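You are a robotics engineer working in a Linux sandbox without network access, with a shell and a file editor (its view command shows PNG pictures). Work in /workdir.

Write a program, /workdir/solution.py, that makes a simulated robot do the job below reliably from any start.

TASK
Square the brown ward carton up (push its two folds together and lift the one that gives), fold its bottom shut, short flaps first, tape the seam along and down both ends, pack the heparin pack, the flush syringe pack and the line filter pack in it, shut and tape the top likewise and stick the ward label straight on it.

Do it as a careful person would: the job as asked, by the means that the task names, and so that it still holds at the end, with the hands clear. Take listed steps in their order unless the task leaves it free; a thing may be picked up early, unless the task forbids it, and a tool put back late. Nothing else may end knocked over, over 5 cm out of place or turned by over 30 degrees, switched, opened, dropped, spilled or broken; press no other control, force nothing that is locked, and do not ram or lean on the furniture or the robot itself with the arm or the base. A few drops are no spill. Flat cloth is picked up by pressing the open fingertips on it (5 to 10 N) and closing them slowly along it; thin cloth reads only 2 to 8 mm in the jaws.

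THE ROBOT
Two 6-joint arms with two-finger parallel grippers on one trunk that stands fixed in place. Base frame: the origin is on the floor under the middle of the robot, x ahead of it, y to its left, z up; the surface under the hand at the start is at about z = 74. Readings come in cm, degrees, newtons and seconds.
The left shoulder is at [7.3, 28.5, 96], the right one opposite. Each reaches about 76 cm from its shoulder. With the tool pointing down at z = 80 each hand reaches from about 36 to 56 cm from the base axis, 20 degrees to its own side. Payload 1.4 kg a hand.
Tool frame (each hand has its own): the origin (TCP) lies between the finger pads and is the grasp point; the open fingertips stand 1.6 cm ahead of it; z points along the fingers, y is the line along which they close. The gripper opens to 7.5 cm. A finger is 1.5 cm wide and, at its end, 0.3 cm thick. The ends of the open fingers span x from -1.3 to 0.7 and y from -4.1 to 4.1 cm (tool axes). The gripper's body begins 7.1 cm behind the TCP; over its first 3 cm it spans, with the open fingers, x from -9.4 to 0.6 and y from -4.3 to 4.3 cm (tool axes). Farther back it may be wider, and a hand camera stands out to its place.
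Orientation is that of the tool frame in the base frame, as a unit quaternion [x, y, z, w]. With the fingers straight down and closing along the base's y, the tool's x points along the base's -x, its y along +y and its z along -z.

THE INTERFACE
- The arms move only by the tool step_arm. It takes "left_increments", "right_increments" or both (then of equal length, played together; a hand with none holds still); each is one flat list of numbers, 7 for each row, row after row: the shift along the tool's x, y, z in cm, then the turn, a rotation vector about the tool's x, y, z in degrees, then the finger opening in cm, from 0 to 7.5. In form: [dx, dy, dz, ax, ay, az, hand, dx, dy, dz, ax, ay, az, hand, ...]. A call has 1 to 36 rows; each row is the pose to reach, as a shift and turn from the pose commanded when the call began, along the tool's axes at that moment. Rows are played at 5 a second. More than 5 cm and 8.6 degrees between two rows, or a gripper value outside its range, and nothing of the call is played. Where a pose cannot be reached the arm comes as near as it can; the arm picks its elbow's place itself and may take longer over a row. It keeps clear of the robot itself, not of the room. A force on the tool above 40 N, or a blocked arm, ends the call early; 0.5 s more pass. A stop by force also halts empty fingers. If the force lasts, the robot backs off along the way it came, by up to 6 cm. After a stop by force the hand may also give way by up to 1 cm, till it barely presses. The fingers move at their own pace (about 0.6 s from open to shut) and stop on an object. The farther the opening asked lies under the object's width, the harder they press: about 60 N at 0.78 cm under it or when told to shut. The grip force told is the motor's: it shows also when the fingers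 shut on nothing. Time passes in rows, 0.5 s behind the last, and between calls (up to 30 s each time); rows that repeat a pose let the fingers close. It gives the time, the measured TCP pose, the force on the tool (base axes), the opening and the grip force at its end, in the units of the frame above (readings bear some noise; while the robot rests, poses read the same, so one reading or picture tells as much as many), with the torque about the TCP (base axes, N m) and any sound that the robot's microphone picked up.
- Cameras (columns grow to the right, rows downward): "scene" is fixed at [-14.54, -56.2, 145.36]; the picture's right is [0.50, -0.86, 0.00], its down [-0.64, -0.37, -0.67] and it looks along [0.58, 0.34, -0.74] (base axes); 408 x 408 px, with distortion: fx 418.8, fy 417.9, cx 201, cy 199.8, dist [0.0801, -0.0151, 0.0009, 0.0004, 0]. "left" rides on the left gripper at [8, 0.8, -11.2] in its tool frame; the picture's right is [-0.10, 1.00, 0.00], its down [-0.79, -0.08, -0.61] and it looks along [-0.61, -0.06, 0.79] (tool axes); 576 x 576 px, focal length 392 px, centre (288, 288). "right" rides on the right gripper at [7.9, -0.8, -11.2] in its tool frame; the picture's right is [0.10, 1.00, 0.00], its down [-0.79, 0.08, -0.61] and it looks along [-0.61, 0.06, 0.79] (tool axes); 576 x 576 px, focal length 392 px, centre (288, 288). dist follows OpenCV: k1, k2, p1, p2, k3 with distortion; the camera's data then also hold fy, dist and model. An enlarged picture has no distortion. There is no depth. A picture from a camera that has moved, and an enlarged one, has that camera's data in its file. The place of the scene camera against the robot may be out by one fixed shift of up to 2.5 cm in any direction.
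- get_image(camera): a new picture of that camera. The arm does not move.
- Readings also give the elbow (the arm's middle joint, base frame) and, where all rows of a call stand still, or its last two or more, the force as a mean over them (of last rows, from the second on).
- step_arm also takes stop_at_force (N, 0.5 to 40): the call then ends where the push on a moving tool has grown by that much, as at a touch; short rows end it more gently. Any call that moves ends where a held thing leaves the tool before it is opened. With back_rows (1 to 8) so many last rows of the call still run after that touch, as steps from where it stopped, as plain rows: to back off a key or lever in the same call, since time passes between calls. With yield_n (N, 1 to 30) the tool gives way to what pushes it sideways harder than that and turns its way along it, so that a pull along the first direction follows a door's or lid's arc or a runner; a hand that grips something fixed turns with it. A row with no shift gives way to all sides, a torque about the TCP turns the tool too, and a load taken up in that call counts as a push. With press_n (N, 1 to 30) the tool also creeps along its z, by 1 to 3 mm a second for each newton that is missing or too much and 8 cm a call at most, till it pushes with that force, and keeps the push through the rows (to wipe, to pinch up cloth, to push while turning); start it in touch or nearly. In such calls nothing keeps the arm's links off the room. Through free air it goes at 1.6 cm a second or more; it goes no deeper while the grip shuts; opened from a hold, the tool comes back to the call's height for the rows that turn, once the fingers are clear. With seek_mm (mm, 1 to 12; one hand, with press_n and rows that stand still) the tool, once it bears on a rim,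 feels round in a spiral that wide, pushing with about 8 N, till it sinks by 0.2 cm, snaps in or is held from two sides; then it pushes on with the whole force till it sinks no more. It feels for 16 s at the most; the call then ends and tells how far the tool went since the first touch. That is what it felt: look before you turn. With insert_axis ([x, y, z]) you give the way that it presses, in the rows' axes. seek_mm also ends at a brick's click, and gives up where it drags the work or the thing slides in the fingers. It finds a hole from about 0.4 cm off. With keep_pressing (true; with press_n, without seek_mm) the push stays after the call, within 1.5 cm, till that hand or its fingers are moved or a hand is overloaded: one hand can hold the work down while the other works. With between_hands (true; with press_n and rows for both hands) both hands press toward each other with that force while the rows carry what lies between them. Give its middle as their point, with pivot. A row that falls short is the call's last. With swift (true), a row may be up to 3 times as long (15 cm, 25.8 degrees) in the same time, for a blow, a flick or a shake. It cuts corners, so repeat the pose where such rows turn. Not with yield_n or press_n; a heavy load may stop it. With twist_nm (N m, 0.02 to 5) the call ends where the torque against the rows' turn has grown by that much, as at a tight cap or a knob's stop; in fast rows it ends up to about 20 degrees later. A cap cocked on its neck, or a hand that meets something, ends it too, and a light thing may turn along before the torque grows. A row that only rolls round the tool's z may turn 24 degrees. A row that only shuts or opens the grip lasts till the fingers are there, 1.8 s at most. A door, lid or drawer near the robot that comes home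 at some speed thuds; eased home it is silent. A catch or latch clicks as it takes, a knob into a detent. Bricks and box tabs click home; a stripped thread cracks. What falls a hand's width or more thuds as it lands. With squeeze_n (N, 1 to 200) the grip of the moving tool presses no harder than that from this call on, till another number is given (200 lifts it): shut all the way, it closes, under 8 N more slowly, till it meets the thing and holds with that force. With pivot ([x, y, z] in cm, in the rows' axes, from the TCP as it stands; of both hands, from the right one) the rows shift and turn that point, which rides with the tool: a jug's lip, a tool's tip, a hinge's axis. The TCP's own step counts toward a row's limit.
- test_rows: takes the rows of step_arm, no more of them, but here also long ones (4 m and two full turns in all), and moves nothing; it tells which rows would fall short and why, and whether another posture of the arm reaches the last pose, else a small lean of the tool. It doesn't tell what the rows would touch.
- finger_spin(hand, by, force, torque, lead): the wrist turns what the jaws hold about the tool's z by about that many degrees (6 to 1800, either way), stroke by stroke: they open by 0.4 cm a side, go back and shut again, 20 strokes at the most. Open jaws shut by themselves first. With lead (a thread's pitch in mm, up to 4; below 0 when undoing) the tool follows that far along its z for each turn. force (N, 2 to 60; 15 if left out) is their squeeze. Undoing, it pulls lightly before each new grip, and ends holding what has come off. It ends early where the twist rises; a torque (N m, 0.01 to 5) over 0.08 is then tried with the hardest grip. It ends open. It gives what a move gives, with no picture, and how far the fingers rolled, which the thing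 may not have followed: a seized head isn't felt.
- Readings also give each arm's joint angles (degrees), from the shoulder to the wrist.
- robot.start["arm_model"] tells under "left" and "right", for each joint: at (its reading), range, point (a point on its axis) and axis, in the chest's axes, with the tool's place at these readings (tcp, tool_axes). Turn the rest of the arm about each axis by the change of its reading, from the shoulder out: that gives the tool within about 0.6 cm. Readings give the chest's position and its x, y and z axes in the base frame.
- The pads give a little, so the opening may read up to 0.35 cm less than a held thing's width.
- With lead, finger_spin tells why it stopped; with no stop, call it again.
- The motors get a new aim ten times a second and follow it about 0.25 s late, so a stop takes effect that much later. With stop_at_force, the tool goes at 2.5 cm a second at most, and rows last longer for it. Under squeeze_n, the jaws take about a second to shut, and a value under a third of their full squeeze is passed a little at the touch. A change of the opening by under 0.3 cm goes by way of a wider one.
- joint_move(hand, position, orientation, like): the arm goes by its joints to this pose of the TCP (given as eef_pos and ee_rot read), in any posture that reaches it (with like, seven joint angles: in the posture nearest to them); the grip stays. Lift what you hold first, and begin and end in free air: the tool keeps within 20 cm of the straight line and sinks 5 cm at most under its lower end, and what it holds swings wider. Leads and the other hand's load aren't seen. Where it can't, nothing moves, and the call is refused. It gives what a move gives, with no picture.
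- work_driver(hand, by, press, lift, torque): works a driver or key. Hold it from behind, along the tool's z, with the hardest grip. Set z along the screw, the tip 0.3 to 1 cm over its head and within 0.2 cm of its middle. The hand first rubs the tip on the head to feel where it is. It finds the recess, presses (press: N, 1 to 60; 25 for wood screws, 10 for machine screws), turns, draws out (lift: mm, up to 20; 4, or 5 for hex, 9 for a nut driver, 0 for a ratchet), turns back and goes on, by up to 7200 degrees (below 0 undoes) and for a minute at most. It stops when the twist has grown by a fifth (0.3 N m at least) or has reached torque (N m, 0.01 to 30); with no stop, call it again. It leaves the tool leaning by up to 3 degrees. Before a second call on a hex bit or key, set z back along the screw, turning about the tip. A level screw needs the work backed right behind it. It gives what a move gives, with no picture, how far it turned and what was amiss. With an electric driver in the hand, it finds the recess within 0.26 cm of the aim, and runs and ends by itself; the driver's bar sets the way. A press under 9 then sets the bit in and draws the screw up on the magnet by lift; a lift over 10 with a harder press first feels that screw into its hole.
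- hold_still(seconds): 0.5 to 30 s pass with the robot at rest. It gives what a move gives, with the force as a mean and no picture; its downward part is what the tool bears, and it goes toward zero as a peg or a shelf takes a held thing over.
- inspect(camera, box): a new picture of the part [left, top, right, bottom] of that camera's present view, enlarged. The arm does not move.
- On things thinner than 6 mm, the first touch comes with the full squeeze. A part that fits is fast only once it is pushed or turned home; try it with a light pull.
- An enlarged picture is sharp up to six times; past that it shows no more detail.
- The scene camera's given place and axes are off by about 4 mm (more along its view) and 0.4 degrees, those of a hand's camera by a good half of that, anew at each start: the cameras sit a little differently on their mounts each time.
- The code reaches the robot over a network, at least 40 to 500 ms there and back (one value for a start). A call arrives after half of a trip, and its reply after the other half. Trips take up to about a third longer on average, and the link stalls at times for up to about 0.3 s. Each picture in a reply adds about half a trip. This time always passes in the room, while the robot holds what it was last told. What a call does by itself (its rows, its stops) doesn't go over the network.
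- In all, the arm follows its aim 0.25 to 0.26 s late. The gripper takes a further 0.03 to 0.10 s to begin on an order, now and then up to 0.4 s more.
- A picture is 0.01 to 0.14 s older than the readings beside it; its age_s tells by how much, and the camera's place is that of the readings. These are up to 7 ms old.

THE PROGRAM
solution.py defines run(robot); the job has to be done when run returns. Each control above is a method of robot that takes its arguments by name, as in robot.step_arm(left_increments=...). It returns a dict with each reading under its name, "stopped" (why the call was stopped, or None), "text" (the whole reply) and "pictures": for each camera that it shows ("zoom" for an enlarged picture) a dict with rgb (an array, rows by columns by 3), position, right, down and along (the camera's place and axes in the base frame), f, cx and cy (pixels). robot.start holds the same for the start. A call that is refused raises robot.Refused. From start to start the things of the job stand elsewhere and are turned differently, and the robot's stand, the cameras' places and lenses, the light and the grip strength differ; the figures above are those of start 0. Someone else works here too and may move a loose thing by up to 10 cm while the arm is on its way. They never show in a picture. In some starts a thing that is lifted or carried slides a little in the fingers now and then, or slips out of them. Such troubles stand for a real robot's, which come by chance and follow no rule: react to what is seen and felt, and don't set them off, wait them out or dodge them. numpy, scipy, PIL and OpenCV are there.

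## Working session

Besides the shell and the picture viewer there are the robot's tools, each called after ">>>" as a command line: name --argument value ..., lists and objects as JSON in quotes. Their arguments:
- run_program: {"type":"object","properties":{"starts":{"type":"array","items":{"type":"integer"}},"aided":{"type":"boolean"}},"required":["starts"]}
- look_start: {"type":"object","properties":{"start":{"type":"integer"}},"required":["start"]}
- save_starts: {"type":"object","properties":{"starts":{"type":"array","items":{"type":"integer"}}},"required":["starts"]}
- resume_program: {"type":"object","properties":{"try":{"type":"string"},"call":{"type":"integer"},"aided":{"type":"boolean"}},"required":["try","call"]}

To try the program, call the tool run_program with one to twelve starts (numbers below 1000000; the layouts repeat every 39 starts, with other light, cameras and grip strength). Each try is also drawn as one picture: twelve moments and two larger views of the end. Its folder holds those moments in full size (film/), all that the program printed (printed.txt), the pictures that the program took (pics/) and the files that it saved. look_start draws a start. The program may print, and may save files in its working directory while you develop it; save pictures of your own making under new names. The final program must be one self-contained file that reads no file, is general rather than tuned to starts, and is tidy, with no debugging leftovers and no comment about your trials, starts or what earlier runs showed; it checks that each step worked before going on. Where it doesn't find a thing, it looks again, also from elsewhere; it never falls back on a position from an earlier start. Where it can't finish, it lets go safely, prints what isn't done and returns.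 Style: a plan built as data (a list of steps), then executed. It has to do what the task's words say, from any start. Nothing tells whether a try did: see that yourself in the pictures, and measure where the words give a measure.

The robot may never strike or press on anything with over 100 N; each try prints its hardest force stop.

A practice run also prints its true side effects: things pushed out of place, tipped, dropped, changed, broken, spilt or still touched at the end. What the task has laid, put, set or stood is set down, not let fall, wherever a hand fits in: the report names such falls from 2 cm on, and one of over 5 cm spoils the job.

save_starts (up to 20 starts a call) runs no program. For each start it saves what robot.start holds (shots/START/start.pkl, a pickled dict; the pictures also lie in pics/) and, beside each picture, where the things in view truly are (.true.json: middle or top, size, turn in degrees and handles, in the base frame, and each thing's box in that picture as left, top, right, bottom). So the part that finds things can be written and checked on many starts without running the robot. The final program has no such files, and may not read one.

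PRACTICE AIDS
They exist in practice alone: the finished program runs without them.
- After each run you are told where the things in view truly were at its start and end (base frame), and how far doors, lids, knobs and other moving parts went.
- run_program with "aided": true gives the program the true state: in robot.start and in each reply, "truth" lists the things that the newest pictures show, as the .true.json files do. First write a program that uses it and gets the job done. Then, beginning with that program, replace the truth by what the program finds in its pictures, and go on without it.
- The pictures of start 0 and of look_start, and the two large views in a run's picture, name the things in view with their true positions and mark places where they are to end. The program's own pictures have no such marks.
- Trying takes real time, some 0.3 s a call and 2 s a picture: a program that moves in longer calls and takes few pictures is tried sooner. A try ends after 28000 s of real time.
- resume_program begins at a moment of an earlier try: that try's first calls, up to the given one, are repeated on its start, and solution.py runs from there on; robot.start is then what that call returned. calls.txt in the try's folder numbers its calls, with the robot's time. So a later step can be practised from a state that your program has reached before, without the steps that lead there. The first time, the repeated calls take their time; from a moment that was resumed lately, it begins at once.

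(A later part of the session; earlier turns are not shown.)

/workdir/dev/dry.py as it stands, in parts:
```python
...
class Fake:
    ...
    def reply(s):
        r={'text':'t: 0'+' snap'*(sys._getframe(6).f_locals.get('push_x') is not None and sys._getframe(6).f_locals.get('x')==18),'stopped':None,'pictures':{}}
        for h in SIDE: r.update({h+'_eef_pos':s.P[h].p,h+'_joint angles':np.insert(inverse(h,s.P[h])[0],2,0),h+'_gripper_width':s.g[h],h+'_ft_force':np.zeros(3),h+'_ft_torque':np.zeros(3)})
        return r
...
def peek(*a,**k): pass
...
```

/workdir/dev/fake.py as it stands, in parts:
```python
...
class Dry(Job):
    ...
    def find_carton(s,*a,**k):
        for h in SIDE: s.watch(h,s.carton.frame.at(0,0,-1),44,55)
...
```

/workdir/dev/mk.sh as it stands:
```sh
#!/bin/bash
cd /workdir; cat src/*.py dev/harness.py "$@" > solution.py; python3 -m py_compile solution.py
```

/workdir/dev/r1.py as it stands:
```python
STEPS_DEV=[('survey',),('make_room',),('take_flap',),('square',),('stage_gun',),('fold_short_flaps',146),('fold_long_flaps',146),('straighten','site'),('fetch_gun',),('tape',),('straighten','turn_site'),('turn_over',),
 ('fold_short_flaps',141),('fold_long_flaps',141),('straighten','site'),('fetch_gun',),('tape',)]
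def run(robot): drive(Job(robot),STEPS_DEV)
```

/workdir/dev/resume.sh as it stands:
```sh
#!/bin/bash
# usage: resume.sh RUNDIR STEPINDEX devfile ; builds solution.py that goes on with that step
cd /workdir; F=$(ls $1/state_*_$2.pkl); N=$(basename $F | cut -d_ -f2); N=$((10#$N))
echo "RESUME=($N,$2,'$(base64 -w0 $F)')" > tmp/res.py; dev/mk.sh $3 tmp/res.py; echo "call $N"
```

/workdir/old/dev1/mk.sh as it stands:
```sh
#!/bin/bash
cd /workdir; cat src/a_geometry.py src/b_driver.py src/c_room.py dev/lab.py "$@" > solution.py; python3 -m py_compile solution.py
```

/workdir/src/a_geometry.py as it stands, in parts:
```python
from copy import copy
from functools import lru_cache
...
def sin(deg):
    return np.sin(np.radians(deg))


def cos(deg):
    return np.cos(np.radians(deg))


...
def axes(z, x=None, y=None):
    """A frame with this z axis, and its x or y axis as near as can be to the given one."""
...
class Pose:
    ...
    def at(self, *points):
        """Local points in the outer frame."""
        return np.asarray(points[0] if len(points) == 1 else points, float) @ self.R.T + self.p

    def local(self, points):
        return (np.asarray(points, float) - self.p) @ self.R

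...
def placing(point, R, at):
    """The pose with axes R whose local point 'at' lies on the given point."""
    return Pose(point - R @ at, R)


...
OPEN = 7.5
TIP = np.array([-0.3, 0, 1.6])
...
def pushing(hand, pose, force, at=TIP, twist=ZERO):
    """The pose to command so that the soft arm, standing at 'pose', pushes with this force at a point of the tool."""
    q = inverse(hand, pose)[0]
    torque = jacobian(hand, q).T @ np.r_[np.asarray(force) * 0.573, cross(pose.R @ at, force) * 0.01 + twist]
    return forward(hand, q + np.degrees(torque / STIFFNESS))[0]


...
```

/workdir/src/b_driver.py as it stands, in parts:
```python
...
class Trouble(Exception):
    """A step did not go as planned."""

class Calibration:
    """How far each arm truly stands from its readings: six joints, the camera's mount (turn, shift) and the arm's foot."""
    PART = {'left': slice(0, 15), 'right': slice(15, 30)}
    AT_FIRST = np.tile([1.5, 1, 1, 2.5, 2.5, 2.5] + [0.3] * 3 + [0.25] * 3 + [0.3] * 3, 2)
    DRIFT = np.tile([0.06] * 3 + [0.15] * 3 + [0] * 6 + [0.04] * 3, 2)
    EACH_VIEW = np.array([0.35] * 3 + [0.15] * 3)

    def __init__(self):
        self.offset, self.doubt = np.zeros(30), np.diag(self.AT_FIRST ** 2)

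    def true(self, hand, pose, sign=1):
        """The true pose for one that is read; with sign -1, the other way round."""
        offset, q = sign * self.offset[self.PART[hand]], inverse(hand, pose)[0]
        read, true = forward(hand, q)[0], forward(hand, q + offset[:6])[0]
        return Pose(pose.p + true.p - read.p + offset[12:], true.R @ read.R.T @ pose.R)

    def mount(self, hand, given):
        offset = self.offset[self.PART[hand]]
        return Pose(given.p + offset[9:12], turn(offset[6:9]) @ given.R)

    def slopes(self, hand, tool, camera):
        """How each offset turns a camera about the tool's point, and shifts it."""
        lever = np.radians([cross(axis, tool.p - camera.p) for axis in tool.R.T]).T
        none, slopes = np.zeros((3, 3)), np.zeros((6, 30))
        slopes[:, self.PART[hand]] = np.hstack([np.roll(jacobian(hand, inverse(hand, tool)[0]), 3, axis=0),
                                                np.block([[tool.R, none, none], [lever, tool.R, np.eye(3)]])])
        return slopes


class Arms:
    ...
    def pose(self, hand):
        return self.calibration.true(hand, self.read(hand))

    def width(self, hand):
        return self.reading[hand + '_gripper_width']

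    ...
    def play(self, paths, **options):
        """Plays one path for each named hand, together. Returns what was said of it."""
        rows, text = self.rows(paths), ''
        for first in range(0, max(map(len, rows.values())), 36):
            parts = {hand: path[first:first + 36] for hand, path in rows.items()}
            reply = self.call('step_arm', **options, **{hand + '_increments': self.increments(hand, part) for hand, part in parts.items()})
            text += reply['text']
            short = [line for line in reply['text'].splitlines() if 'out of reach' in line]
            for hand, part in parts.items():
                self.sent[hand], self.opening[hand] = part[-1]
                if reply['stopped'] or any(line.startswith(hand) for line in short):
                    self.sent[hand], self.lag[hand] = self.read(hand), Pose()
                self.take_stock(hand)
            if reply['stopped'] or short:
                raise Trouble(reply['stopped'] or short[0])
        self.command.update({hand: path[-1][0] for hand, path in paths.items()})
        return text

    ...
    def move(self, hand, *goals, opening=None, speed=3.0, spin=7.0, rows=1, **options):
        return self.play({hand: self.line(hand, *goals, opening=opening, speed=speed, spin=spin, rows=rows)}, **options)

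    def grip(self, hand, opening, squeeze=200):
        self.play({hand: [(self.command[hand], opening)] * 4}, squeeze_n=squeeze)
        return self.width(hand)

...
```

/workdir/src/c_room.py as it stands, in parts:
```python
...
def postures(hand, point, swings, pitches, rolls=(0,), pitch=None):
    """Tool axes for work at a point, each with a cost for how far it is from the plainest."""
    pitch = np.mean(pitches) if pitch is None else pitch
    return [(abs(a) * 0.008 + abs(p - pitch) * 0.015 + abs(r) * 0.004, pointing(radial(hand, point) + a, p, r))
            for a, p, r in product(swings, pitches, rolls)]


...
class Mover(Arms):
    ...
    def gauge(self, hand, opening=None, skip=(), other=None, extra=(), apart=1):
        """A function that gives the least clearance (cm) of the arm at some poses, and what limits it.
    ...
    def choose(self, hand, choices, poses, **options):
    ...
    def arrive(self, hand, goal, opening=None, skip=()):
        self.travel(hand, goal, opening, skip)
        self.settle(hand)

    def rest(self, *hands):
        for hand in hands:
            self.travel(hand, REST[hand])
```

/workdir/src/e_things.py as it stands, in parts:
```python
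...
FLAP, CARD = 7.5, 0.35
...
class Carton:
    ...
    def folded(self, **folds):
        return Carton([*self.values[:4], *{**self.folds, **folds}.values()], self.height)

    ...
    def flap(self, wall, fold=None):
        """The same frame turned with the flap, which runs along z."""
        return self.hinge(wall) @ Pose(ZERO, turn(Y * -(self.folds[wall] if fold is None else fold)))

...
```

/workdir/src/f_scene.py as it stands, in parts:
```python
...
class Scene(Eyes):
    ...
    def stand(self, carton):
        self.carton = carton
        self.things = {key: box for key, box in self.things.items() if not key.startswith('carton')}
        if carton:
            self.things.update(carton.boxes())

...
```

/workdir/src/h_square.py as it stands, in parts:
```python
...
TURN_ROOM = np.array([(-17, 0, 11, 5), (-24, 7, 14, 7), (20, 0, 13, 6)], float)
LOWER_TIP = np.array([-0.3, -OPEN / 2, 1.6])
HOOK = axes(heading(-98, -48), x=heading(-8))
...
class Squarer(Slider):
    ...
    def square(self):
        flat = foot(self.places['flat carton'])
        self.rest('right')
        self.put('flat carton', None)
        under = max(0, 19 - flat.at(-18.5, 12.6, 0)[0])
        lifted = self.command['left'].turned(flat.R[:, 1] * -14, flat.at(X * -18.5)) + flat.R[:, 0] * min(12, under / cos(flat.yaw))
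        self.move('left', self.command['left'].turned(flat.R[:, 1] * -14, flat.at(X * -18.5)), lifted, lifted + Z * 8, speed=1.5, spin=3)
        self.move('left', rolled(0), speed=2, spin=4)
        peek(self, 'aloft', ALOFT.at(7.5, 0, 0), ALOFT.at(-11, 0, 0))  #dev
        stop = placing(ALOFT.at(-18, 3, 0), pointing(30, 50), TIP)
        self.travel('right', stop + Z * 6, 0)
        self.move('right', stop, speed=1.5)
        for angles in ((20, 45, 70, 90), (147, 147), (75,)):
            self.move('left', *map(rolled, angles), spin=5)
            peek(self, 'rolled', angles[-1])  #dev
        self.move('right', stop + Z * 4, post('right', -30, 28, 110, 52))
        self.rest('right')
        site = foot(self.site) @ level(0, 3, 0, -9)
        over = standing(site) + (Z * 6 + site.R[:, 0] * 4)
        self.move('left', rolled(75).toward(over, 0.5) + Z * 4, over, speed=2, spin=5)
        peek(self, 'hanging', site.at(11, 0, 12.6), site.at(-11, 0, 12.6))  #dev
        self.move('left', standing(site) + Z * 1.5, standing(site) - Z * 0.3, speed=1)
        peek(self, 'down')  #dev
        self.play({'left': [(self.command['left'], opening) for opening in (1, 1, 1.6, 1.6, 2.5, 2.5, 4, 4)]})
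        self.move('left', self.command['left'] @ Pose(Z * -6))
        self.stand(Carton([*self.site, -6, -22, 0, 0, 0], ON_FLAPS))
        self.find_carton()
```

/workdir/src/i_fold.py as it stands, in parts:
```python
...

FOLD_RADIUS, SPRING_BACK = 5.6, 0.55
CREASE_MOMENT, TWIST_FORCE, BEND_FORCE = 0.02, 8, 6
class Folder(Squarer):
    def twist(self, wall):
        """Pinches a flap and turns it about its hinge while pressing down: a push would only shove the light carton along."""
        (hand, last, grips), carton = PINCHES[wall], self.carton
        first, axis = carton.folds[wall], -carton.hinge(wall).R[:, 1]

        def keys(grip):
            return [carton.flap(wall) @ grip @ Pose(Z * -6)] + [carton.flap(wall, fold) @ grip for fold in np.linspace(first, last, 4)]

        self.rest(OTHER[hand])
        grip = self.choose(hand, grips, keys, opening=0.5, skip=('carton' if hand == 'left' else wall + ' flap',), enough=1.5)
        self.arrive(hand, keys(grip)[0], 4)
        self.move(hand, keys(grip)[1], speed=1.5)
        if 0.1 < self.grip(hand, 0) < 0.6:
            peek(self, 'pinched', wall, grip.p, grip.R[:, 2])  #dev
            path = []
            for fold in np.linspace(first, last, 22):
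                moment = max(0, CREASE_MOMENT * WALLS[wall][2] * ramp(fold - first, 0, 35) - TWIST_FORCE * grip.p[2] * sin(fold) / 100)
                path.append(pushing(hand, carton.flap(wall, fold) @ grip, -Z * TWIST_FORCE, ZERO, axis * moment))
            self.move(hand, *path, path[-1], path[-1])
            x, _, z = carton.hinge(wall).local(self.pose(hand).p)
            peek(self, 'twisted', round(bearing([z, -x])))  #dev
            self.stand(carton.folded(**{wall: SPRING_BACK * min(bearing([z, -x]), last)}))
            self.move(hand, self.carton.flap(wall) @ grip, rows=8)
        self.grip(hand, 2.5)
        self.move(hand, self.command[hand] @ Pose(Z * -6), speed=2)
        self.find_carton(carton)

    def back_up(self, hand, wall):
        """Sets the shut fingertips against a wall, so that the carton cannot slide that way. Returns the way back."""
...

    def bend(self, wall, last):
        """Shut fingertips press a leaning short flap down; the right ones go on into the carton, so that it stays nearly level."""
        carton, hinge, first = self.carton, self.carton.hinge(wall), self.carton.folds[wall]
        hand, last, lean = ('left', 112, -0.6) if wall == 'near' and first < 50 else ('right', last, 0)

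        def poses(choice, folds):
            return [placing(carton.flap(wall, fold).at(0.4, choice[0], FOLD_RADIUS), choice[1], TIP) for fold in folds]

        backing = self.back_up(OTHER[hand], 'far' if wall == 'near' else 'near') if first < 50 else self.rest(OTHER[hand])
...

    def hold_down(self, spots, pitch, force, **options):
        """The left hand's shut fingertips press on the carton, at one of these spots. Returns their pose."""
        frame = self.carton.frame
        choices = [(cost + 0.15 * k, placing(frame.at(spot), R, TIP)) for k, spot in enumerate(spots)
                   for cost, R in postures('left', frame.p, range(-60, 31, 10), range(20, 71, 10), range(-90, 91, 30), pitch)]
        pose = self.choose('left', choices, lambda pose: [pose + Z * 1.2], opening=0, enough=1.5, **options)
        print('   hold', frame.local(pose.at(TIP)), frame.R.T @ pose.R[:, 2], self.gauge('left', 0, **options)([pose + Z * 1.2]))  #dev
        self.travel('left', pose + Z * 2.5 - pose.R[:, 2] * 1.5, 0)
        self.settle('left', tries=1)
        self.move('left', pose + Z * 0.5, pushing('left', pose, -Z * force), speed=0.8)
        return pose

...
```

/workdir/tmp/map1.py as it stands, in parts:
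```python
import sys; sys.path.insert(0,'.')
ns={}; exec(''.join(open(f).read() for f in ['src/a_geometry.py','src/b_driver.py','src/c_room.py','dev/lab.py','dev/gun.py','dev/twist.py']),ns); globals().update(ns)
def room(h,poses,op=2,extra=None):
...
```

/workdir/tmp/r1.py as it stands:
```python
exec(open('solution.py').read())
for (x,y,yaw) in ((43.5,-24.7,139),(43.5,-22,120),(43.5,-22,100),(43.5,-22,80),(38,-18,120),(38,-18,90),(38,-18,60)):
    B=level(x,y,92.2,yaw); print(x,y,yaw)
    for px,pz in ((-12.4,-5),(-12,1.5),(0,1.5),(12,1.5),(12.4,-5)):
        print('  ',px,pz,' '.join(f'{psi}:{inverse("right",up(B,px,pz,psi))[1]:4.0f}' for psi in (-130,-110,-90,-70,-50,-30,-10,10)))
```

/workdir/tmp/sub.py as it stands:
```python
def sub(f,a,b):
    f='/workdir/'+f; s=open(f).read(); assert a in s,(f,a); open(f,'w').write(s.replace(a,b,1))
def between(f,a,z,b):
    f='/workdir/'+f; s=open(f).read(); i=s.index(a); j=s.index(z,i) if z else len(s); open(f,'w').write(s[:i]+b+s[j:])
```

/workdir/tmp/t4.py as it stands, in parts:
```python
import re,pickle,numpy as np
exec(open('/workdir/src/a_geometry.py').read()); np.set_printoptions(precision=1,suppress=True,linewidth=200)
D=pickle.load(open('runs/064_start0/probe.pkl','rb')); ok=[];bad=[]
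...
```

```bash
cd /workdir; cat > tmp/e1.py <<'E'
from sub import *
between('src/i_fold.py', "    def bend(self", "    def hold_down", '''    def lean_on(self, hand, wall, way, folds, at, dwell=0):
        """Leads a fingertip along the way that a short flap takes through these angles, and presses on the flap as it goes."""
        first = self.carton.folds[wall]
        forces = np.interp(folds, (first, first + 20, max(80, first + 21), max(115, first + 22)), (0, BEND_FORCE, BEND_FORCE, 2.5))
        path = [pushing(hand, pose, self.carton.flap(wall, fold).R[:, 0] * -force, at) for pose, fold, force in zip(way, folds, forces)]
        self.move(hand, *path, *path[-1:] * (2 + dwell))

    def bend(self, wall):
        """The left hand's shut fingertips press the near flap down while the right ones back the carton up."""
        carton, hinge, first = self.carton, self.carton.hinge(wall), self.carton.folds[wall]
        folds = np.linspace(first - 20, BEND, 26)

        def poses(choice, folds):
            return [placing(carton.flap(wall, fold).at(0.4, choice[0], FOLD_RADIUS), choice[1], TIP) for fold in folds]

        backing = self.back_up('right', 'far')
        choices = [(cost * 0.4 + abs(R[:, 2] @ hinge.R[:, 0] + 0.6) * 2 + abs(along) * 0.4, (along, R)) for along in (0, -2, 2)
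                   for cost, R in postures('left', hinge.p, range(-60, 61, 15), range(25, 96, 10), range(-90, 91, 30))]
        choice = self.choose('left', choices, lambda choice: poses(choice, folds[::5]), opening=0, skip=(wall + ' flap',), enough=1.5)
        self.arrive('left', *poses(choice, [first - 32]), 0)
        self.lean_on('left', wall, poses(choice, folds), folds, TIP, DWELL)
        peek(self, 'bent', wall, choice[0], hinge.local(self.pose('left').at(TIP)))  #dev
        self.stand(carton.folded(**{wall: SPRING_BACK * BEND}))
        self.move('left', *poses(choice, np.linspace(BEND, 50, 8)), *[pose + Z * 3 for pose in poses(choice, [50])])
        self.move('right', backing)
        self.find_carton(*[carton.folded(**{wall: fold}) for fold in np.arange(first, 50, 12)])

    def crease(self, wall, last):
        """The open right hand comes down astride a short wall, one finger on the flap, and squeezes the flap toward the wall."""
        carton, hinge, first, s = self.carton, self.carton.hinge(wall), self.carton.folds[wall], 1 if wall == 'far' else -1
        folds, inner = np.linspace(min(first, 70) - 20, 122, 26), TIP + Y * s * (OPEN / 2 + 0.15)

        def poses(choice, folds):
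            leans = np.interp(folds, (30, 110), choice[1:])
            return [placing(carton.flap(wall, fold).at(0.2, choice[0] * s, np.interp(fold, (90, 122), (5.2, 5.8))),
                            hinge.R @ axes([0, s * sin(lean), -cos(lean)], y=-X * s), inner) for fold, lean in zip(folds, leans)]

        backing = self.back_up('left', 'near') if first < 50 else self.rest('left')
        choices = [((high - low) * 0.01, (along, high, low)) for along in np.arange(-4.5, 0.1, 0.5) for high in (0, 10, 20, 30) for low in (-4, 0, 4, 8, 12)]
        choice = self.choose('right', choices, lambda choice: poses(choice, folds[::5]), opening=OPEN, skip=(wall,), enough=1.2)
        way = poses(choice, folds)
        print('   crease', choice, self.gauge('right', OPEN, (wall,))(way))  #dev
        self.arrive('right', *poses(choice, [folds[0] - 10]), OPEN)
        self.lean_on('right', wall, way, folds, inner)
        depth = -hinge.local(self.pose('right').at(inner))[2]
        peek(self, 'astride', hinge.local(self.pose('right').at(inner)))  #dev
        gap = CARD + np.clip(depth, 2, 4) * np.tan(np.radians(180 - last))
        way[-1] += hinge.R[:, 0] * (CARD / 2 - gap / 2 - hinge.local(way[-1].p)[0])
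        self.play({'right': [(way[-1], opening) for opening in np.linspace(OPEN, gap, 10)] + [(way[-1], gap)] * DWELL}, squeeze_n=20)
        done = depth > 2 and self.width('right') < gap + 0.4
        peek(self, 'creased', wall, round(gap, 2), self.width('right'), self.reading['right_finger_force'])  #dev
        self.move('right', way[-1] + Z * 4.5, opening=gap + 0.4 if done else OPEN, speed=0.6)
        self.move('right', *poses(choice, [40]))
        if backing:
            self.move('left', backing)
        self.stand(carton.folded(**{wall: SPRING_BACK * last if done else 60}))
        self.find_carton(*[carton.folded(**{wall: fold}) for fold in np.arange(min(first, 49), 50, 12) if not done])
        # The long flaps hide a short one that is folded this far, so what the fingers felt counts.
        self.stand(self.carton.folded(**{wall: SPRING_BACK * last if done else min(self.carton.folds[wall], 60)}))

    def work_flap(self, wall, least, action, *arguments):
        """Repeats an action until the flap rests folded by at least this angle."""
        for _ in range(4):
            if self.carton.folds[wall] < least:
                action(wall, *arguments)
        if self.carton.folds[wall] < least:
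            raise Trouble('the %s flap does not fold' % wall)

    def fold_short_flaps(self, crease):
        for wall in ('far', 'near'):
            self.work_flap(wall, 15, self.twist)
        self.work_flap('far', 72, self.crease, crease)
        self.work_flap('near', 52, self.bend)
        self.work_flap('near', 76, self.crease, crease)

    def fold_long_flaps(self):
        for wall in ('outer', 'inner'):
            self.work_flap(wall, 38, self.twist)

''')
sub('src/i_fold.py','FOLD_RADIUS, SPRING_BACK = 5.6, 0.55','FOLD_RADIUS, SPRING_BACK, BEND = 5.6, 0.59, 108')
sub('src/i_fold.py','self.move(hand, *path, path[-1], path[-1])','self.move(hand, *path, *path[-1:] * DWELL)')
sub('src/h_square.py',"(147, 147)","(147,) * DWELL")
sub('src/h_square.py',"LOWER_TIP = ","DWELL = 24  # rows for which a fold is held, so that it springs back less\nLOWER_TIP = ")
E
PYTHONPATH=tmp python3 tmp/e1.py; sed -i "s/'fold_long_flaps',1[0-9]*)/'fold_long_flaps',)/g; s/,146)/,149)/; s/,141)/,145)/" dev/r1.py; dev/mk.sh dev/r1.py; cat dev/fake.py; SHOW=crease python3 dev/dry.py 2 27
```

```text
def FULL(T): return all(k in T for k in ('left wall','back wall','red tape gun','carton leaflet'))
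Fake.test_rows=lambda s,**k:(setattr(s,'tests',getattr(s,'tests',0)+1),{'text':''})[1]
class Dry(Job):
    def survey(s):
        T=s.truth; a=np.array(T['left wall']['centre']); k=np.array(T['back wall']['centre'])
        s.put('flat carton',[*((a*15+k*22)/37)[:2],bearing(a-k)])
        for n in list(SHAPES)[1:]: t=T[{'tape gun':'red tape gun'}.get(n,n)]; s.put(n,[*t['centre'][:2],t['yaw']])
        D=s.desk=object.__new__(Desk); lf=T['carton leaflet']; D.yaw=-45 if lf['yaw']+90<-20 else 0; D.frame=level(0,0,TABLE,D.yaw)
        c=D.frame.local(s.middle('flat carton')); D.front,D.back,D.left=c[0]-20,c[0]+52,max(D.frame.local(s.middle(n))[1] for n in s.places)+11
        D.boxes={'left wall':Box(D.frame@Pose([0,D.left+21,50]),(400,40,100)),'back wall':Box(D.frame@Pose([D.back+21,0,50]),(40,400,100)),
                 'leaflet':Box(level(*lf['centre'][:2],TABLE,lf['yaw']+90)@Pose(X*-9.65,turn(Y*20))@Pose([8,0,10]),(16,43,37))}
        D.border=D.frame.local(carried(foot(s.places['tape gun']),BALLS['tape gun'])[:,:3])[:,1].min()-7
        s.things.update({**D.boxes,'other work':Box(D.frame@Pose([60,D.border-30,0]),(200,60,18))})
        s.rest('right','left')
    def look(s,*h): return [None]
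    def locate(s,*a,**k): return 0
    def find_carton(s,*a,**k):
        for h in SIDE: s.watch(h,s.carton.frame.at(0,0,-1),44,55)
    def touch(s,hand,pose,way,at=TIP): s.move(hand,pose+way*.2); return 0
    def grip(s,hand,opening,squeeze=200):
        Job.grip(s,hand,opening,squeeze); f=traceback.extract_stack()[-2].name
        return {'pinch_flap':.25,'twist':.3,'take':sys._getframe(1).f_locals.get('width')}.get(f,opening)
    def check_gun(s): s.watch('left', s.carton.frame.at(0, 0, 7), 42, 35); return True
    def roll(s,way,drift):
        for x,z,t,*f in way: s.move('right',s.upright(x,z,t),speed=1,spin=5)
        return True
    def holds(s,*a): return True
    def nudge_flap(s,*a): Job.nudge_flap(s,*a); return True
INK=dict(table=(112,135,118),card=(170,125,80),tape=(190,120,40),red=(185,55,50),white=(215,208,200),dark=(35,38,42),pack=(215,208,200),green=(40,140,90),blue=(50,90,180))
def render(f,hand):
    s=SIDE[hand]; C=f.P[hand]@Pose([8,.8*s,-11.2],axes(unit([-.61,-.06*s,.79]),x=unit([-.10*s,1,0])))
    v=object.__new__(View); v.eye=C; v.focal=392.; v.centre=np.array([288.,288]); W=f.world; D=W.desk
    im=np.zeros((576,576,3),np.uint8); im[:]=(60,45,35)
    def draw(b,ink):
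        o=v.outline(b.corners())
        if o is not None: cv2.fillConvexPoly(im,np.int32(np.clip(o,-2e4,2e4)*16),ink,cv2.LINE_AA,4)
    draw(Box(D.frame@Pose([(D.front+D.back)/2,D.left-80,-.05]),(D.back-D.front,160,.1)),INK['table'])
    for b in D.boxes.values(): draw(b,INK['white']) if b is not D.boxes['leaflet'] else draw(Box(b.pose@Pose([-8,0,4]),(.1,42,28)),INK['white'])
    J=f.job; places=J.places if J.desk and len(J.places)>=1 and 'other work' in J.things and LOG['step']!='survey' else W.places; parts=[]
    for n,p in places.items():
        parts+=[(q,0) for q in parts_of(n,p)]
        if n in PACKS: z=PACKS[n][1]; parts.append(((PACKS[n][0],Box(foot(p)@Pose([0,1.5,z[2]]),(z[0],1.5,.02))),-6))
    if J.carton: parts+=[(q,0) for q in J.carton.parts()]
    if len(J.load['right'])>60: parts+=[(q,-30) for q in parts_of(GUN,f.P['right']@J.hold.inverse())]
    parts+=[(('dark',b),0) for b in TRUNK.values()]
    for k,((c,b),bias) in enumerate(sorted(parts,key=lambda q:-np.linalg.norm(q[0][1].pose.p-C.p)-q[1]+3*q[0][1].pose.p[2]*(q[0][0]!='card'))): draw(b,tuple(int(x*(1-.06*(k%3))) for x in INK[c]))
    return dict(rgb=im,position=C.p,right=C.R[:,0],down=C.R[:,1],along=C.R[:,2],f=392.,cx=288.,cy=288.)
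if '-r' in sys.argv:
    sys.argv.remove('-r'); Truthful=Dry
    class Dry(Job):
        touch=Truthful.touch; grip=Truthful.grip; nudge_flap=Truthful.nudge_flap; holds=Truthful.holds; roll=Truthful.roll
    def get_image(f,camera):
        if not hasattr(f,'world'):
            f.world=Truthful(f); f.world.truth=f.job.truth; f.world.rest=lambda *a:0; f.world.survey()
        r=f.other(); r['pictures']={camera:render(f,camera)}; return r
    Fake.get_image=get_image
    _gi=get_image; SHOTS=[]
    def get_image(f,camera):
        r=_gi(f,camera); SHOTS.append(r['pictures'][camera]['rgb']); pickle.dump(SHOTS[-24:],open('tmp/shots.pkl','wb')); return r
    Fake.get_image=get_imageTraceback (most recent call last):
  File "/workdir/dev/dry.py", line 38, in <module>
    with contextlib.redirect_stdout(sys.stdout if verbose else out): drive(f.job,STEPS_DEV)
                                                                     ~~~~~^^^^^^^^^^^^^^^^^
  File "<string>", line 2002, in drive
  File "<string>", line 1621, in fold_short_flaps
  File "<string>", line 1614, in work_flap
  File "<string>", line 1600, in crease
KeyError: 'right_finger_force'
```

```bash
cd /workdir; sed -i "s/self.reading\['right_finger_force'\])/self.reading.get('right_finger_force'))/" src/i_fold.py; dev/mk.sh dev/r1.py; SHOW=crease python3 dev/dry.py 2 & SHOW=crease python3 dev/dry.py 27; wait
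```

```text
2 [ 41. -24. 124.] 311 9 29s 1 crease (np.float64(-2.5), 10, 8) (np.float64(1.1822544607372671), 'carton inner flap')|crease (np.float64(-2.0), 0, 8) (np.float64(1.1948226727566584), 'carton inner flap')|crease (np.float64(-4.0), 0, 4) (np.float64(1.3048314530344973), 'carton inner flap')|crease (np.float64(-4.0), 0, 4) (np.float64(1.3048314530344973), 'carton inner flap') tape:1845 r arm -1.6|tape:1845 r arm -1.8
27 [ 41. -24. 124.] 304 8 30s 0 crease (np.float64(-2.5), 10, 8) (np.float64(1.1822544607372671), 'carton inner flap')|crease (np.float64(-2.0), 0, 8) (np.float64(1.1948226727566584), 'carton inner flap')|crease (np.float64(-4.0), 0, 4) (np.float64(1.3048314530344973), 'carton inner flap')|crease (np.float64(-4.0), 0, 4) (np.float64(1.3048314530344973), 'carton inner flap') tape:1845 r arm -1.6|tape:1845 r arm -1.8
```

```bash
cd /workdir; dev/resume.sh runs/062_start22 5 dev/r1.py
```

```text
call 83
```

>>> resume_program --try "062_start22" --call 83 --aided true

```text
start 22: the program ran to its end; ended at 264 s after 39 calls; force stops 0; side effects: wc box right is still touched; wc box right bottom is still touched; picture: runs/069_start22/film.png
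truly, at the start (base frame, cm): brown ward carton middle [51.3, -27.7, 74.2], turned -133.0 degrees; heparin pack middle [60.4, -4.8, 76.1], turned -135.0 degrees; brown ward carton inside top [47.9, -24.5, 81.8], turned -133.0 degrees; flush syringe pack middle [67.6, -9.9, 75.8], turned -116.0 degrees; line filter pack middle [73.7, -28.7, 76.0], turned 63.0 degrees; ward label middle [79.2, -13.8, 81.5], turned -128.0 degrees; brown ward carton back bottom flap middle [34.4, -32.4, 75.1], turned to 0.0 degrees (shut 90.0, open 0.0); brown ward carton back wall middle [41.1, -38.7, 75.1], turned to 178.0 degrees (shut 90.0, open 0.0); brown ward carton front bottom flap middle [44.6, -21.5, 74.2], turned to 0.0 degrees (shut 90.0, open 0.0); brown ward carton left bottom flap middle [47.3, -19.2, 74.8], turned to 0.0 degrees (shut 90.0, open 0.0); red tape gun middle [26.2, -54.9, 76.9], turned -41.0 degrees; brown ward carton back top flap middle [47.7, -44.9, 75.1], turned to 0.0 degrees (shut 90.0, open 0.0); brown ward carton left wall middle [53.7, -25.2, 74.8], turned to 2.0 degrees (shut 90.0, open 0.0); brown ward carton front top flap middle [58.0, -34.0, 74.2], turned to 0.0 degrees (shut 90.0, open 0.0); brown ward carton left top flap middle [60.1, -31.1, 74.8], turned to 0.0 degrees (shut 90.0, open 0.0)
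truly, at the end (base frame, cm): brown ward carton middle [36.1, -26.8, 86.9], turned -51.0 degrees; heparin pack middle [60.4, -4.8, 76.1], turned -135.0 degrees; flush syringe pack middle [67.6, -9.9, 75.8], turned -116.0 degrees; line filter pack middle [73.7, -28.7, 76.0], turned 63.0 degrees; ward label middle [79.2, -13.8, 81.5], turned -128.0 degrees; brown ward carton left wall middle [35.3, -13.6, 86.9], turned to 86.2 degrees (shut 90.0, open 0.0); brown ward carton right bottom flap middle [47.9, -28.9, 89.0], turned to 137.7 degrees (shut 90.0, open 0.0); brown ward carton right wall middle [49.4, -31.0, 86.9], turned to 86.2 degrees (shut 90.0, open 0.0); brown ward carton left bottom flap middle [36.4, -15.1, 95.2], turned to 28.7 degrees (shut 90.0, open 0.0); brown ward carton front bottom flap middle [36.0, -26.8, 96.0], turned to -1.4 degrees (shut 90.0, open 0.0); brown ward carton left top flap middle [35.3, -13.6, 78.2], turned to 0.3 degrees (shut 90.0, open 0.0); brown ward carton right top flap middle [49.3, -30.9, 78.2], turned to 0.9 degrees (shut 90.0, open 0.0); brown ward carton back wall middle [48.6, -17.8, 86.9], turned to 93.8 degrees (shut 90.0, open 0.0); brown ward carton front top flap middle [36.1, -26.7, 77.8], turned to 1.0 degrees (shut 90.0, open 0.0); brown ward carton back bottom flap middle [48.7, -17.8, 96.0], turned to -1.4 degrees (shut 90.0, open 0.0); red tape gun middle [32.5, -48.6, 76.9], turned 8.0 degrees
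truly, parts that move: brown ward carton back bottom flap turns from 90 (shut) to 0 (open) degrees: 0 at the start, -2.3 to 0 on the way, -1.4 at the end; brown ward carton back wall turns from 90 (shut) to 0 (open) degrees: 178 at the start, 92.9 to 178 on the way, 93.8 at the end; brown ward carton front bottom flap turns from 90 (shut) to 0 (open) degrees: 0 at the start, -1.8 to 0 on the way, -1.4 at the end; brown ward carton left bottom flap turns from 90 (shut) to 0 (open) degrees: 0 at the start, -23.1 to 53 on the way, 28.7 at the end; brown ward carton back top flap turns from 90 (shut) to 0 (open) degrees: 0 at the start, -0.3 to 3.4 on the way, 0.2 at the end; brown ward carton left wall turns from 90 (shut) to 0 (open) degrees: 2 at the start, 2 to 87.1 on the way, 86.2 at the end; brown ward carton front top flap turns from 90 (shut) to 0 (open) degrees: 0 at the start, 0 to 1.6 on the way, 1 at the end; brown ward carton left top flap turns from 90 (shut) to 0 (open) degrees: 0 at the start, 0 to 0.3 on the way, 0.3 at the end
#89 pinched far [ 0. -2.  6.] [ 0.    0.34 -0.94] l[35.6, -14.1, 86.9] r[49.3, -31.9, 86.9] b[49.0, -18.9, 86.9] [36.0, -27.1, 86.9] -52.0 90 ftf=1 lbf=-23 lw=84 rbf=-1 rtf=1 rw=84
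#92 twisted 54 l[35.3, -13.7, 86.9] r[48.8, -31.5, 86.9] b[48.5, -18.5, 86.9] [35.5, -26.7, 86.9] -53.0 90 bbf=-2 btf=1 ftf=2 lbf=-23 lw=85 rbf=52 rtf=1 rw=85
   carton [ 41.7 -22.8 128.5  -4.5 -23.6   0.2  27.7  -1.2] 205 0.94 ('miss', array([-0.4, -0.2, -0.2]), 'lbf=-23 lw=84 rbf=28 rw=84')
#104 pinched near [0. 0. 6.] [ 0.   -0.34 -0.94] l[35.0, -13.7, 86.9] r[49.4, -30.8, 87.5] b[48.6, -18.0, 87.2] [35.8, -26.6, 87.2] -50.0 90 bbf=-2 btf=1 lbf=-23 lw=83 rbf=28 rw=83
#107 twisted 51 l[35.3, -13.7, 86.9] r[49.2, -31.3, 87.0] b[48.6, -18.2, 87.0] [35.9, -26.8, 86.9] -52.0 90 bbf=-1 btf=3 fbf=-2 ftf=1 lbf=53 lw=86 rbf=28 rw=86
   carton [ 41.8 -22.8 128.7  -5.6  28.9  -0.8  27.7  -1.3] 192 0.9 ('miss', array([-0.5, -0.3, -1. ]), 'lbf=29 lw=85 rbf=28 rw=85')
   carton [ 42.7 -23.  132.3  -4.2 -18.8  -3.   29.4  -0.7] 170 0.77 ('miss', array([ 0.4, -0.5,  2.6]), 'lbf=29 lw=85 rbf=28 rw=85')
   backs [-0.91 -0.   -0.42] [ 0.42  0.   -0.91]
   crease (np.float64(-4.5), 10, 4) (np.float64(1.299165621617508), 'carton inner flap')
#121 astride [-4.77 -4.79 -2.87] l[35.4, -13.1, 86.9] r[48.9, -30.9, 86.9] b[48.5, -17.7, 86.9] [35.8, -26.4, 86.9] -53.0 90 bbf=-1 fbf=-1 ftf=1 lbf=29 lw=87 rbf=127 rw=87
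TROUBLE 122 fold_short_flaps stopped in row 8 (right hand): the held thing left the tool; the commanded pose is now the measured one ['fold_short_flaps:1621', 'work_flap:1614', 'crease:1598', 'play:362']
```

```bash
cd /workdir; cat > tmp/e1.py <<'E'
from sub import *
between('src/i_fold.py', "        self.play({'right': [(way[-1], opening)", "        self.move('right', *poses(choice, [40]))", '''        self.move('right', way[-1])
        self.play({'right': [(way[-1], gap)] * DWELL}, squeeze_n=20)
        done = depth > 2 and self.width('right') < gap + 0.4
        peek(self, 'creased', wall, round(gap, 2), self.width('right'), self.reading.get('right_finger_force'))  #dev
        self.grip('right', gap + 1 if done else OPEN)
        self.move('right', way[-1] + Z * 4.5, speed=0.6)
''')
sub('src/i_fold.py',"((high - low) * 0.01, (along, high, low))","(abs(high - low) * 0.01 + abs(along) * 0.2, (along, high, low))")
E
PYTHONPATH=tmp python3 tmp/e1.py; dev/resume.sh runs/062_start22 5 dev/r1.py
```

```text
call 83
```

>>> resume_program --try "062_start22" --call 83 --aided true

```text
start 22: the program ran to its end; ended at 263 s after 40 calls; force stops 0; side effects: wc box right is still touched; wc box right bottom is still touched; picture: runs/070_start22/film.png
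truly, at the start (base frame, cm): brown ward carton middle [51.3, -27.7, 74.2], turned -133.0 degrees; heparin pack middle [60.4, -4.8, 76.1], turned -135.0 degrees; brown ward carton inside top [47.9, -24.5, 81.8], turned -133.0 degrees; flush syringe pack middle [67.6, -9.9, 75.8], turned -116.0 degrees; line filter pack middle [73.7, -28.7, 76.0], turned 63.0 degrees; ward label middle [79.2, -13.8, 81.5], turned -128.0 degrees; brown ward carton back bottom flap middle [34.4, -32.4, 75.1], turned to 0.0 degrees (shut 90.0, open 0.0); brown ward carton back wall middle [41.1, -38.7, 75.1], turned to 178.0 degrees (shut 90.0, open 0.0); brown ward carton front bottom flap middle [44.6, -21.5, 74.2], turned to 0.0 degrees (shut 90.0, open 0.0); brown ward carton left bottom flap middle [47.3, -19.2, 74.8], turned to 0.0 degrees (shut 90.0, open 0.0); red tape gun middle [26.2, -54.9, 76.9], turned -41.0 degrees; brown ward carton back top flap middle [47.7, -44.9, 75.1], turned to 0.0 degrees (shut 90.0, open 0.0); brown ward carton left wall middle [53.7, -25.2, 74.8], turned to 2.0 degrees (shut 90.0, open 0.0); brown ward carton front top flap middle [58.0, -34.0, 74.2], turned to 0.0 degrees (shut 90.0, open 0.0); brown ward carton left top flap middle [60.1, -31.1, 74.8], turned to 0.0 degrees (shut 90.0, open 0.0)
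truly, at the end (base frame, cm): brown ward carton middle [36.3, -26.6, 86.9], turned -51.0 degrees; heparin pack middle [60.4, -4.8, 76.1], turned -135.0 degrees; flush syringe pack middle [67.6, -9.9, 75.8], turned -116.0 degrees; line filter pack middle [73.7, -28.7, 76.0], turned 63.0 degrees; ward label middle [79.2, -13.8, 81.5], turned -128.0 degrees; brown ward carton right bottom flap middle [48.6, -29.4, 88.5], turned to 150.8 degrees (shut 90.0, open 0.0); brown ward carton left wall middle [35.5, -13.6, 86.9], turned to 84.8 degrees (shut 90.0, open 0.0); brown ward carton right wall middle [49.7, -30.9, 86.9], turned to 84.8 degrees (shut 90.0, open 0.0); brown ward carton left bottom flap middle [36.6, -15.1, 95.2], turned to 28.5 degrees (shut 90.0, open 0.0); brown ward carton right top flap middle [49.6, -30.9, 78.2], turned to 0.9 degrees (shut 90.0, open 0.0); brown ward carton left top flap middle [35.6, -13.6, 78.2], turned to 0.3 degrees (shut 90.0, open 0.0); brown ward carton front bottom flap middle [36.2, -26.6, 96.0], turned to -1.4 degrees (shut 90.0, open 0.0); brown ward carton back wall middle [49.0, -17.9, 86.9], turned to 95.2 degrees (shut 90.0, open 0.0); brown ward carton back bottom flap middle [49.0, -17.9, 96.0], turned to -1.1 degrees (shut 90.0, open 0.0); brown ward carton front top flap middle [36.3, -26.6, 77.8], turned to 0.0 degrees (shut 90.0, open 0.0); brown ward carton back top flap middle [48.9, -18.0, 77.8], turned to 1.2 degrees (shut 90.0, open 0.0)
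truly, parts that move: brown ward carton back bottom flap turns from 90 (shut) to 0 (open) degrees: 0 at the start, -3.3 to 0 on the way, -1.1 at the end; brown ward carton back wall turns from 90 (shut) to 0 (open) degrees: 178 at the start, 92.5 to 178 on the way, 95.2 at the end; brown ward carton front bottom flap turns from 90 (shut) to 0 (open) degrees: 0 at the start, -1.9 to 0 on the way, -1.4 at the end; brown ward carton left bottom flap turns from 90 (shut) to 0 (open) degrees: 0 at the start, -23.6 to 52.7 on the way, 28.5 at the end; brown ward carton back top flap turns from 90 (shut) to 0 (open) degrees: 0 at the start, -0.3 to 3.4 on the way, 1.2 at the end; brown ward carton left wall turns from 90 (shut) to 0 (open) degrees: 2 at the start, 2 to 87.5 on the way, 84.8 at the end; brown ward carton front top flap turns from 90 (shut) to 0 (open) degrees: 0 at the start, -0.1 to 1.4 on the way, 0 at the end; brown ward carton left top flap turns from 90 (shut) to 0 (open) degrees: 0 at the start, 0 to 0.3 on the way, 0.3 at the end
#88 pinched far [ 0. -2.  6.] [ 0.    0.34 -0.94] l[35.6, -14.5, 86.9] r[49.4, -32.1, 86.9] b[49.0, -19.2, 86.9] [36.0, -27.4, 86.9] -52.0 90 ftf=1 lbf=-23 lw=84 rbf=-1 rtf=1 rw=84
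#91 twisted 52 l[35.3, -14.0, 86.9] r[49.1, -31.7, 86.9] b[48.6, -18.7, 86.9] [35.7, -27.0, 86.9] -52.0 90 bbf=-3 btf=1 ftf=1 lbf=-23 lw=84 rbf=52 rtf=1 rw=84
   carton [ 41.9 -23.  128.7  -4.5 -23.4   0.3  28.2  -1. ] 206 0.95 ('miss', array([-0.4, -0.2,  0. ]), 'lbf=-23 lw=84 rbf=28 rw=84')
#104 pinched near [0. 0. 6.] [ 0.   -0.34 -0.94] l[35.2, -13.9, 86.9] r[49.5, -31.1, 87.3] b[48.7, -18.2, 87.1] [36.0, -26.8, 87.1] -50.0 90 bbf=-2 btf=1 lbf=-24 lw=84 rbf=28 rw=84
#107 twisted 50 l[35.5, -13.9, 86.9] r[49.5, -31.3, 87.0] b[48.8, -18.2, 87.0] [36.2, -27.0, 86.9] -51.0 90 bbf=-1 btf=3 fbf=-2 ftf=1 lbf=53 lw=86 rbf=28 rw=86
   carton [ 42.  -22.9 128.6  -5.7  29.   -0.7  27.6  -1.3] 197 0.91 ('miss', array([-0.6, -0.3, -1.2]), 'lbf=29 lw=85 rbf=28 rw=85')
   backs [-0.91 -0.01 -0.42] [ 0.42  0.   -0.91]
   crease (np.float64(-2.5), 20, 8) (np.float64(1.2111770699596838), 'carton inner flap')
#121 astride [-4.42 -2.45 -2.86] l[35.7, -13.2, 86.9] r[49.5, -30.9, 86.9] b[48.8, -17.6, 86.9] [36.3, -26.5, 86.9] -52.0 90 bbf=-1 fbf=-1 lbf=29 lw=88 rbf=129 rw=88
TROUBLE 123 fold_short_flaps stopped in row 3 (right hand): the held thing left the tool; the commanded pose is now the measured one ['fold_short_flaps:1623', 'work_flap:1616', 'crease:1599', 'play:362']
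```

```bash
cd /workdir; cat > tmp/e1.py <<'E'
from sub import *
sub('src/b_driver.py','''class Calibration:''','''class Slip(Trouble):
    """What was between the fingers has left them."""


def insist(move, *arguments, **options):
    """Repeats a move that was stopped only because what the fingers touched gave way."""
    for _ in range(3):
        with suppress(Slip):
            return move(*arguments, **options)
    return move(*arguments, **options)


class Calibration:''')
sub('src/b_driver.py',"raise Trouble(reply['stopped'] or short[0])","raise (Slip if 'left the tool' in reply['text'] else Trouble)(reply['stopped'] or short[0])")
sub('src/a_geometry.py',"from copy import copy","from contextlib import suppress\nfrom copy import copy")
sub('src/i_fold.py',"self.play({'right': [(way[-1], gap)] * DWELL}, squeeze_n=20)","insist(self.play, {'right': [(way[-1], gap)] * DWELL}, squeeze_n=20)")
sub('src/i_fold.py',"""        self.grip('right', gap + 1 if done else OPEN)
        self.move('right', way[-1] + Z * 4.5, speed=0.6)""","""        insist(self.grip, 'right', gap + 1 if done else OPEN)
        insist(self.move, 'right', way[-1] + Z * 4.5, speed=0.6)""")
E
PYTHONPATH=tmp python3 tmp/e1.py; dev/resume.sh runs/062_start22 5 dev/r1.py
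```

```text
call 83
```

>>> resume_program --try "062_start22" --call 83 --aided true

```text
start 22: the program ran to its end; ended at 363 s after 88 calls; force stops 0; side effects: none; picture: runs/071_start22/film.png
truly, at the start (base frame, cm): brown ward carton middle [51.3, -27.7, 74.2], turned -133.0 degrees; heparin pack middle [60.4, -4.8, 76.1], turned -135.0 degrees; brown ward carton inside top [47.9, -24.5, 81.8], turned -133.0 degrees; flush syringe pack middle [67.6, -9.9, 75.8], turned -116.0 degrees; line filter pack middle [73.7, -28.7, 76.0], turned 63.0 degrees; ward label middle [79.2, -13.8, 81.5], turned -128.0 degrees; brown ward carton back bottom flap middle [34.4, -32.4, 75.1], turned to 0.0 degrees (shut 90.0, open 0.0); brown ward carton back wall middle [41.1, -38.7, 75.1], turned to 178.0 degrees (shut 90.0, open 0.0); brown ward carton front bottom flap middle [44.6, -21.5, 74.2], turned to 0.0 degrees (shut 90.0, open 0.0); brown ward carton left bottom flap middle [47.3, -19.2, 74.8], turned to 0.0 degrees (shut 90.0, open 0.0); red tape gun middle [26.2, -54.9, 76.9], turned -41.0 degrees; brown ward carton back top flap middle [47.7, -44.9, 75.1], turned to 0.0 degrees (shut 90.0, open 0.0); brown ward carton left wall middle [53.7, -25.2, 74.8], turned to 2.0 degrees (shut 90.0, open 0.0); brown ward carton front top flap middle [58.0, -34.0, 74.2], turned to 0.0 degrees (shut 90.0, open 0.0); brown ward carton left top flap middle [60.1, -31.1, 74.8], turned to 0.0 degrees (shut 90.0, open 0.0)
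truly, at the end (base frame, cm): heparin pack middle [60.4, -4.8, 76.1], turned -135.0 degrees; flush syringe pack middle [67.6, -9.9, 75.8], turned -116.0 degrees; line filter pack middle [73.7, -28.7, 76.0], turned 63.0 degrees; ward label middle [79.2, -13.8, 81.5], turned -128.0 degrees; red tape gun middle [32.5, -48.6, 76.9], turned 8.0 degrees
truly, parts that move: brown ward carton back bottom flap turns from 90 (shut) to 0 (open) degrees: 0 at the start, -2.5 to 0 on the way, -1.2 at the end; brown ward carton back wall turns from 90 (shut) to 0 (open) degrees: 178 at the start, 92.4 to 178 on the way, 92.6 at the end; brown ward carton front bottom flap turns from 90 (shut) to 0 (open) degrees: 0 at the start, -2 to 0 on the way, -0.5 at the end; brown ward carton left bottom flap turns from 90 (shut) to 0 (open) degrees: 0 at the start, -24.2 to 154.3 on the way, 90.4 at the end; brown ward carton back top flap turns from 90 (shut) to 0 (open) degrees: 0 at the start, -0.3 to 2.4 on the way, 0.6 at the end; brown ward carton left wall turns from 90 (shut) to 0 (open) degrees: 2 at the start, 2 to 88.6 on the way, 88.6 at the end; brown ward carton front top flap turns from 90 (shut) to 0 (open) degrees: 0 at the start, 0 to 1.6 on the way, 0.5 at the end; brown ward carton left top flap turns from 90 (shut) to 0 (open) degrees: 0 at the start, 0 to 0.3 on the way, 0.3 at the end
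.7, 86.9] b[48.6, -18.7, 86.9] [35.7, -26.9, 86.9] -53.0 90 bbf=-2 btf=1 ftf=2 lbf=-23 lw=85 rbf=52 rtf=1 rw=85
   carton [ 41.8 -23.1 128.3  -5.6 -24.4   0.5  28.5  -1.5] 213 0.98 ('miss', array([-0.4, -0.4,  0. ]), 'lbf=-23 lw=84 rbf=28 rw=84')
#104 pinched near [0. 0. 6.] [ 0.   -0.34 -0.94] l[35.0, -13.8, 86.9] r[49.1, -31.2, 87.2] b[48.5, -18.3, 87.1] [35.6, -26.7, 87.1] -51.0 90 bbf=-2 btf=1 ftf=1 lbf=-24 lw=84 rbf=28 rw=84
#107 twisted 50 l[35.3, -13.9, 86.9] r[48.9, -31.6, 86.9] b[48.6, -18.6, 86.9] [35.7, -27.0, 86.9] -52.0 90 bbf=-1 btf=2 fbf=-2 ftf=1 lbf=53 lw=85 rbf=28 rw=85
   carton [ 41.9 -23.1 128.4  -5.9  27.9  -0.9  28.1  -1.8] 201 0.94 ('miss', array([-0.4, -0.4, -0.3]), 'lbf=29 lw=84 rbf=28 rw=84')
   backs [-0.91 -0.01 -0.42] [ 0.42  0.01 -0.91]
   crease (np.float64(-2.5), 10, 8) (np.float64(1.1548854597819627), 'reach')
#121 astride [-4.58 -2.9  -2.84] l[35.5, -13.5, 86.9] r[49.0, -31.4, 86.9] b[48.5, -18.1, 86.9] [35.9, -26.8, 86.9] -53.0 90 bbf=-1 fbf=-2 ftf=1 lbf=29 lw=87 rbf=128 rw=87
#124 creased far 2.06 2.09 3.4 l[35.2, -13.7, 86.9] r[49.2, -31.2, 86.9] b[48.6, -18.2, 86.9] [35.8, -26.7, 86.9] -51.0 90 bbf=-1 btf=1 fbf=-1 ftf=1 lbf=28 lw=85 rbf=155 rw=85
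   carton [ 41.9 -23.2 127.4  -3.1  28.2  -0.6  90.2  -2.1] 228 0.89 ('miss', array([-0.6, -0.2, -1.1]), 'lbf=28 lw=87 rbf=107 rw=87')
   backs [-0.36  0.83 -0.42] [-0.32 -0.53 -0.78]
#139 bent near 0 [-5.18 -0.   -1.77] l[34.1, -12.6, 86.5] r[48.0, -30.0, 89.0] b[47.2, -16.7, 87.9] [34.8, -25.8, 87.6] -51.0 89 bbf=-1 btf=1 fbf=-1 ftf=1 lbf=115 lw=87 rbf=92 rw=87
   carton [ 41.7 -22.5 128.6  -2.4  64.3  -1.2  88.6  -2.3] 208 0.92 ('miss', array([-0.3, -0.3, -0.1]), 'lbf=68 lw=87 rbf=92 rw=87')
   crease (np.float64(-2.0), 0, 4) (np.float64(1.1403517801310559), 'carton inner flap')
#149 astride [-4.69  2.1  -2.83] l[35.0, -13.5, 86.9] r[49.0, -31.0, 86.9] b[48.2, -17.7, 86.9] [35.8, -26.8, 86.9] -51.0 90 bbf=-1 btf=1 fbf=-1 ftf=1 lbf=128 lw=87 rbf=92 rw=87
#154 creased near 2.05 2.1 2.8 l[35.1, -13.3, 86.9] r[48.7, -31.1, 86.9] b[48.2, -17.8, 86.9] [35.6, -26.6, 86.9] -53.0 90 bbf=-1 btf=1 fbf=-1 ftf=1 lbf=152 lw=87 rbf=92 rw=87
   carton [ 42.  -20.9 143.   -4.8  87.3   0.8  88.7  -1.9] 44 0.19 
   carton [ 47.  -31.3 172.1  -4.7  86.2  -1.9  90.4  -1.2] 57 0.1 
   carton [ 42.1 -22.7 132.3  -9.3  87.5  -0.3  86.8  -2.1] 17 0.03 
TROUBLE 171 fold_short_flaps the carton is not standing where it was ['fold_short_flaps:1638', 'work_flap:1629', 'crease:1621', 'find_carton:1190']
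```

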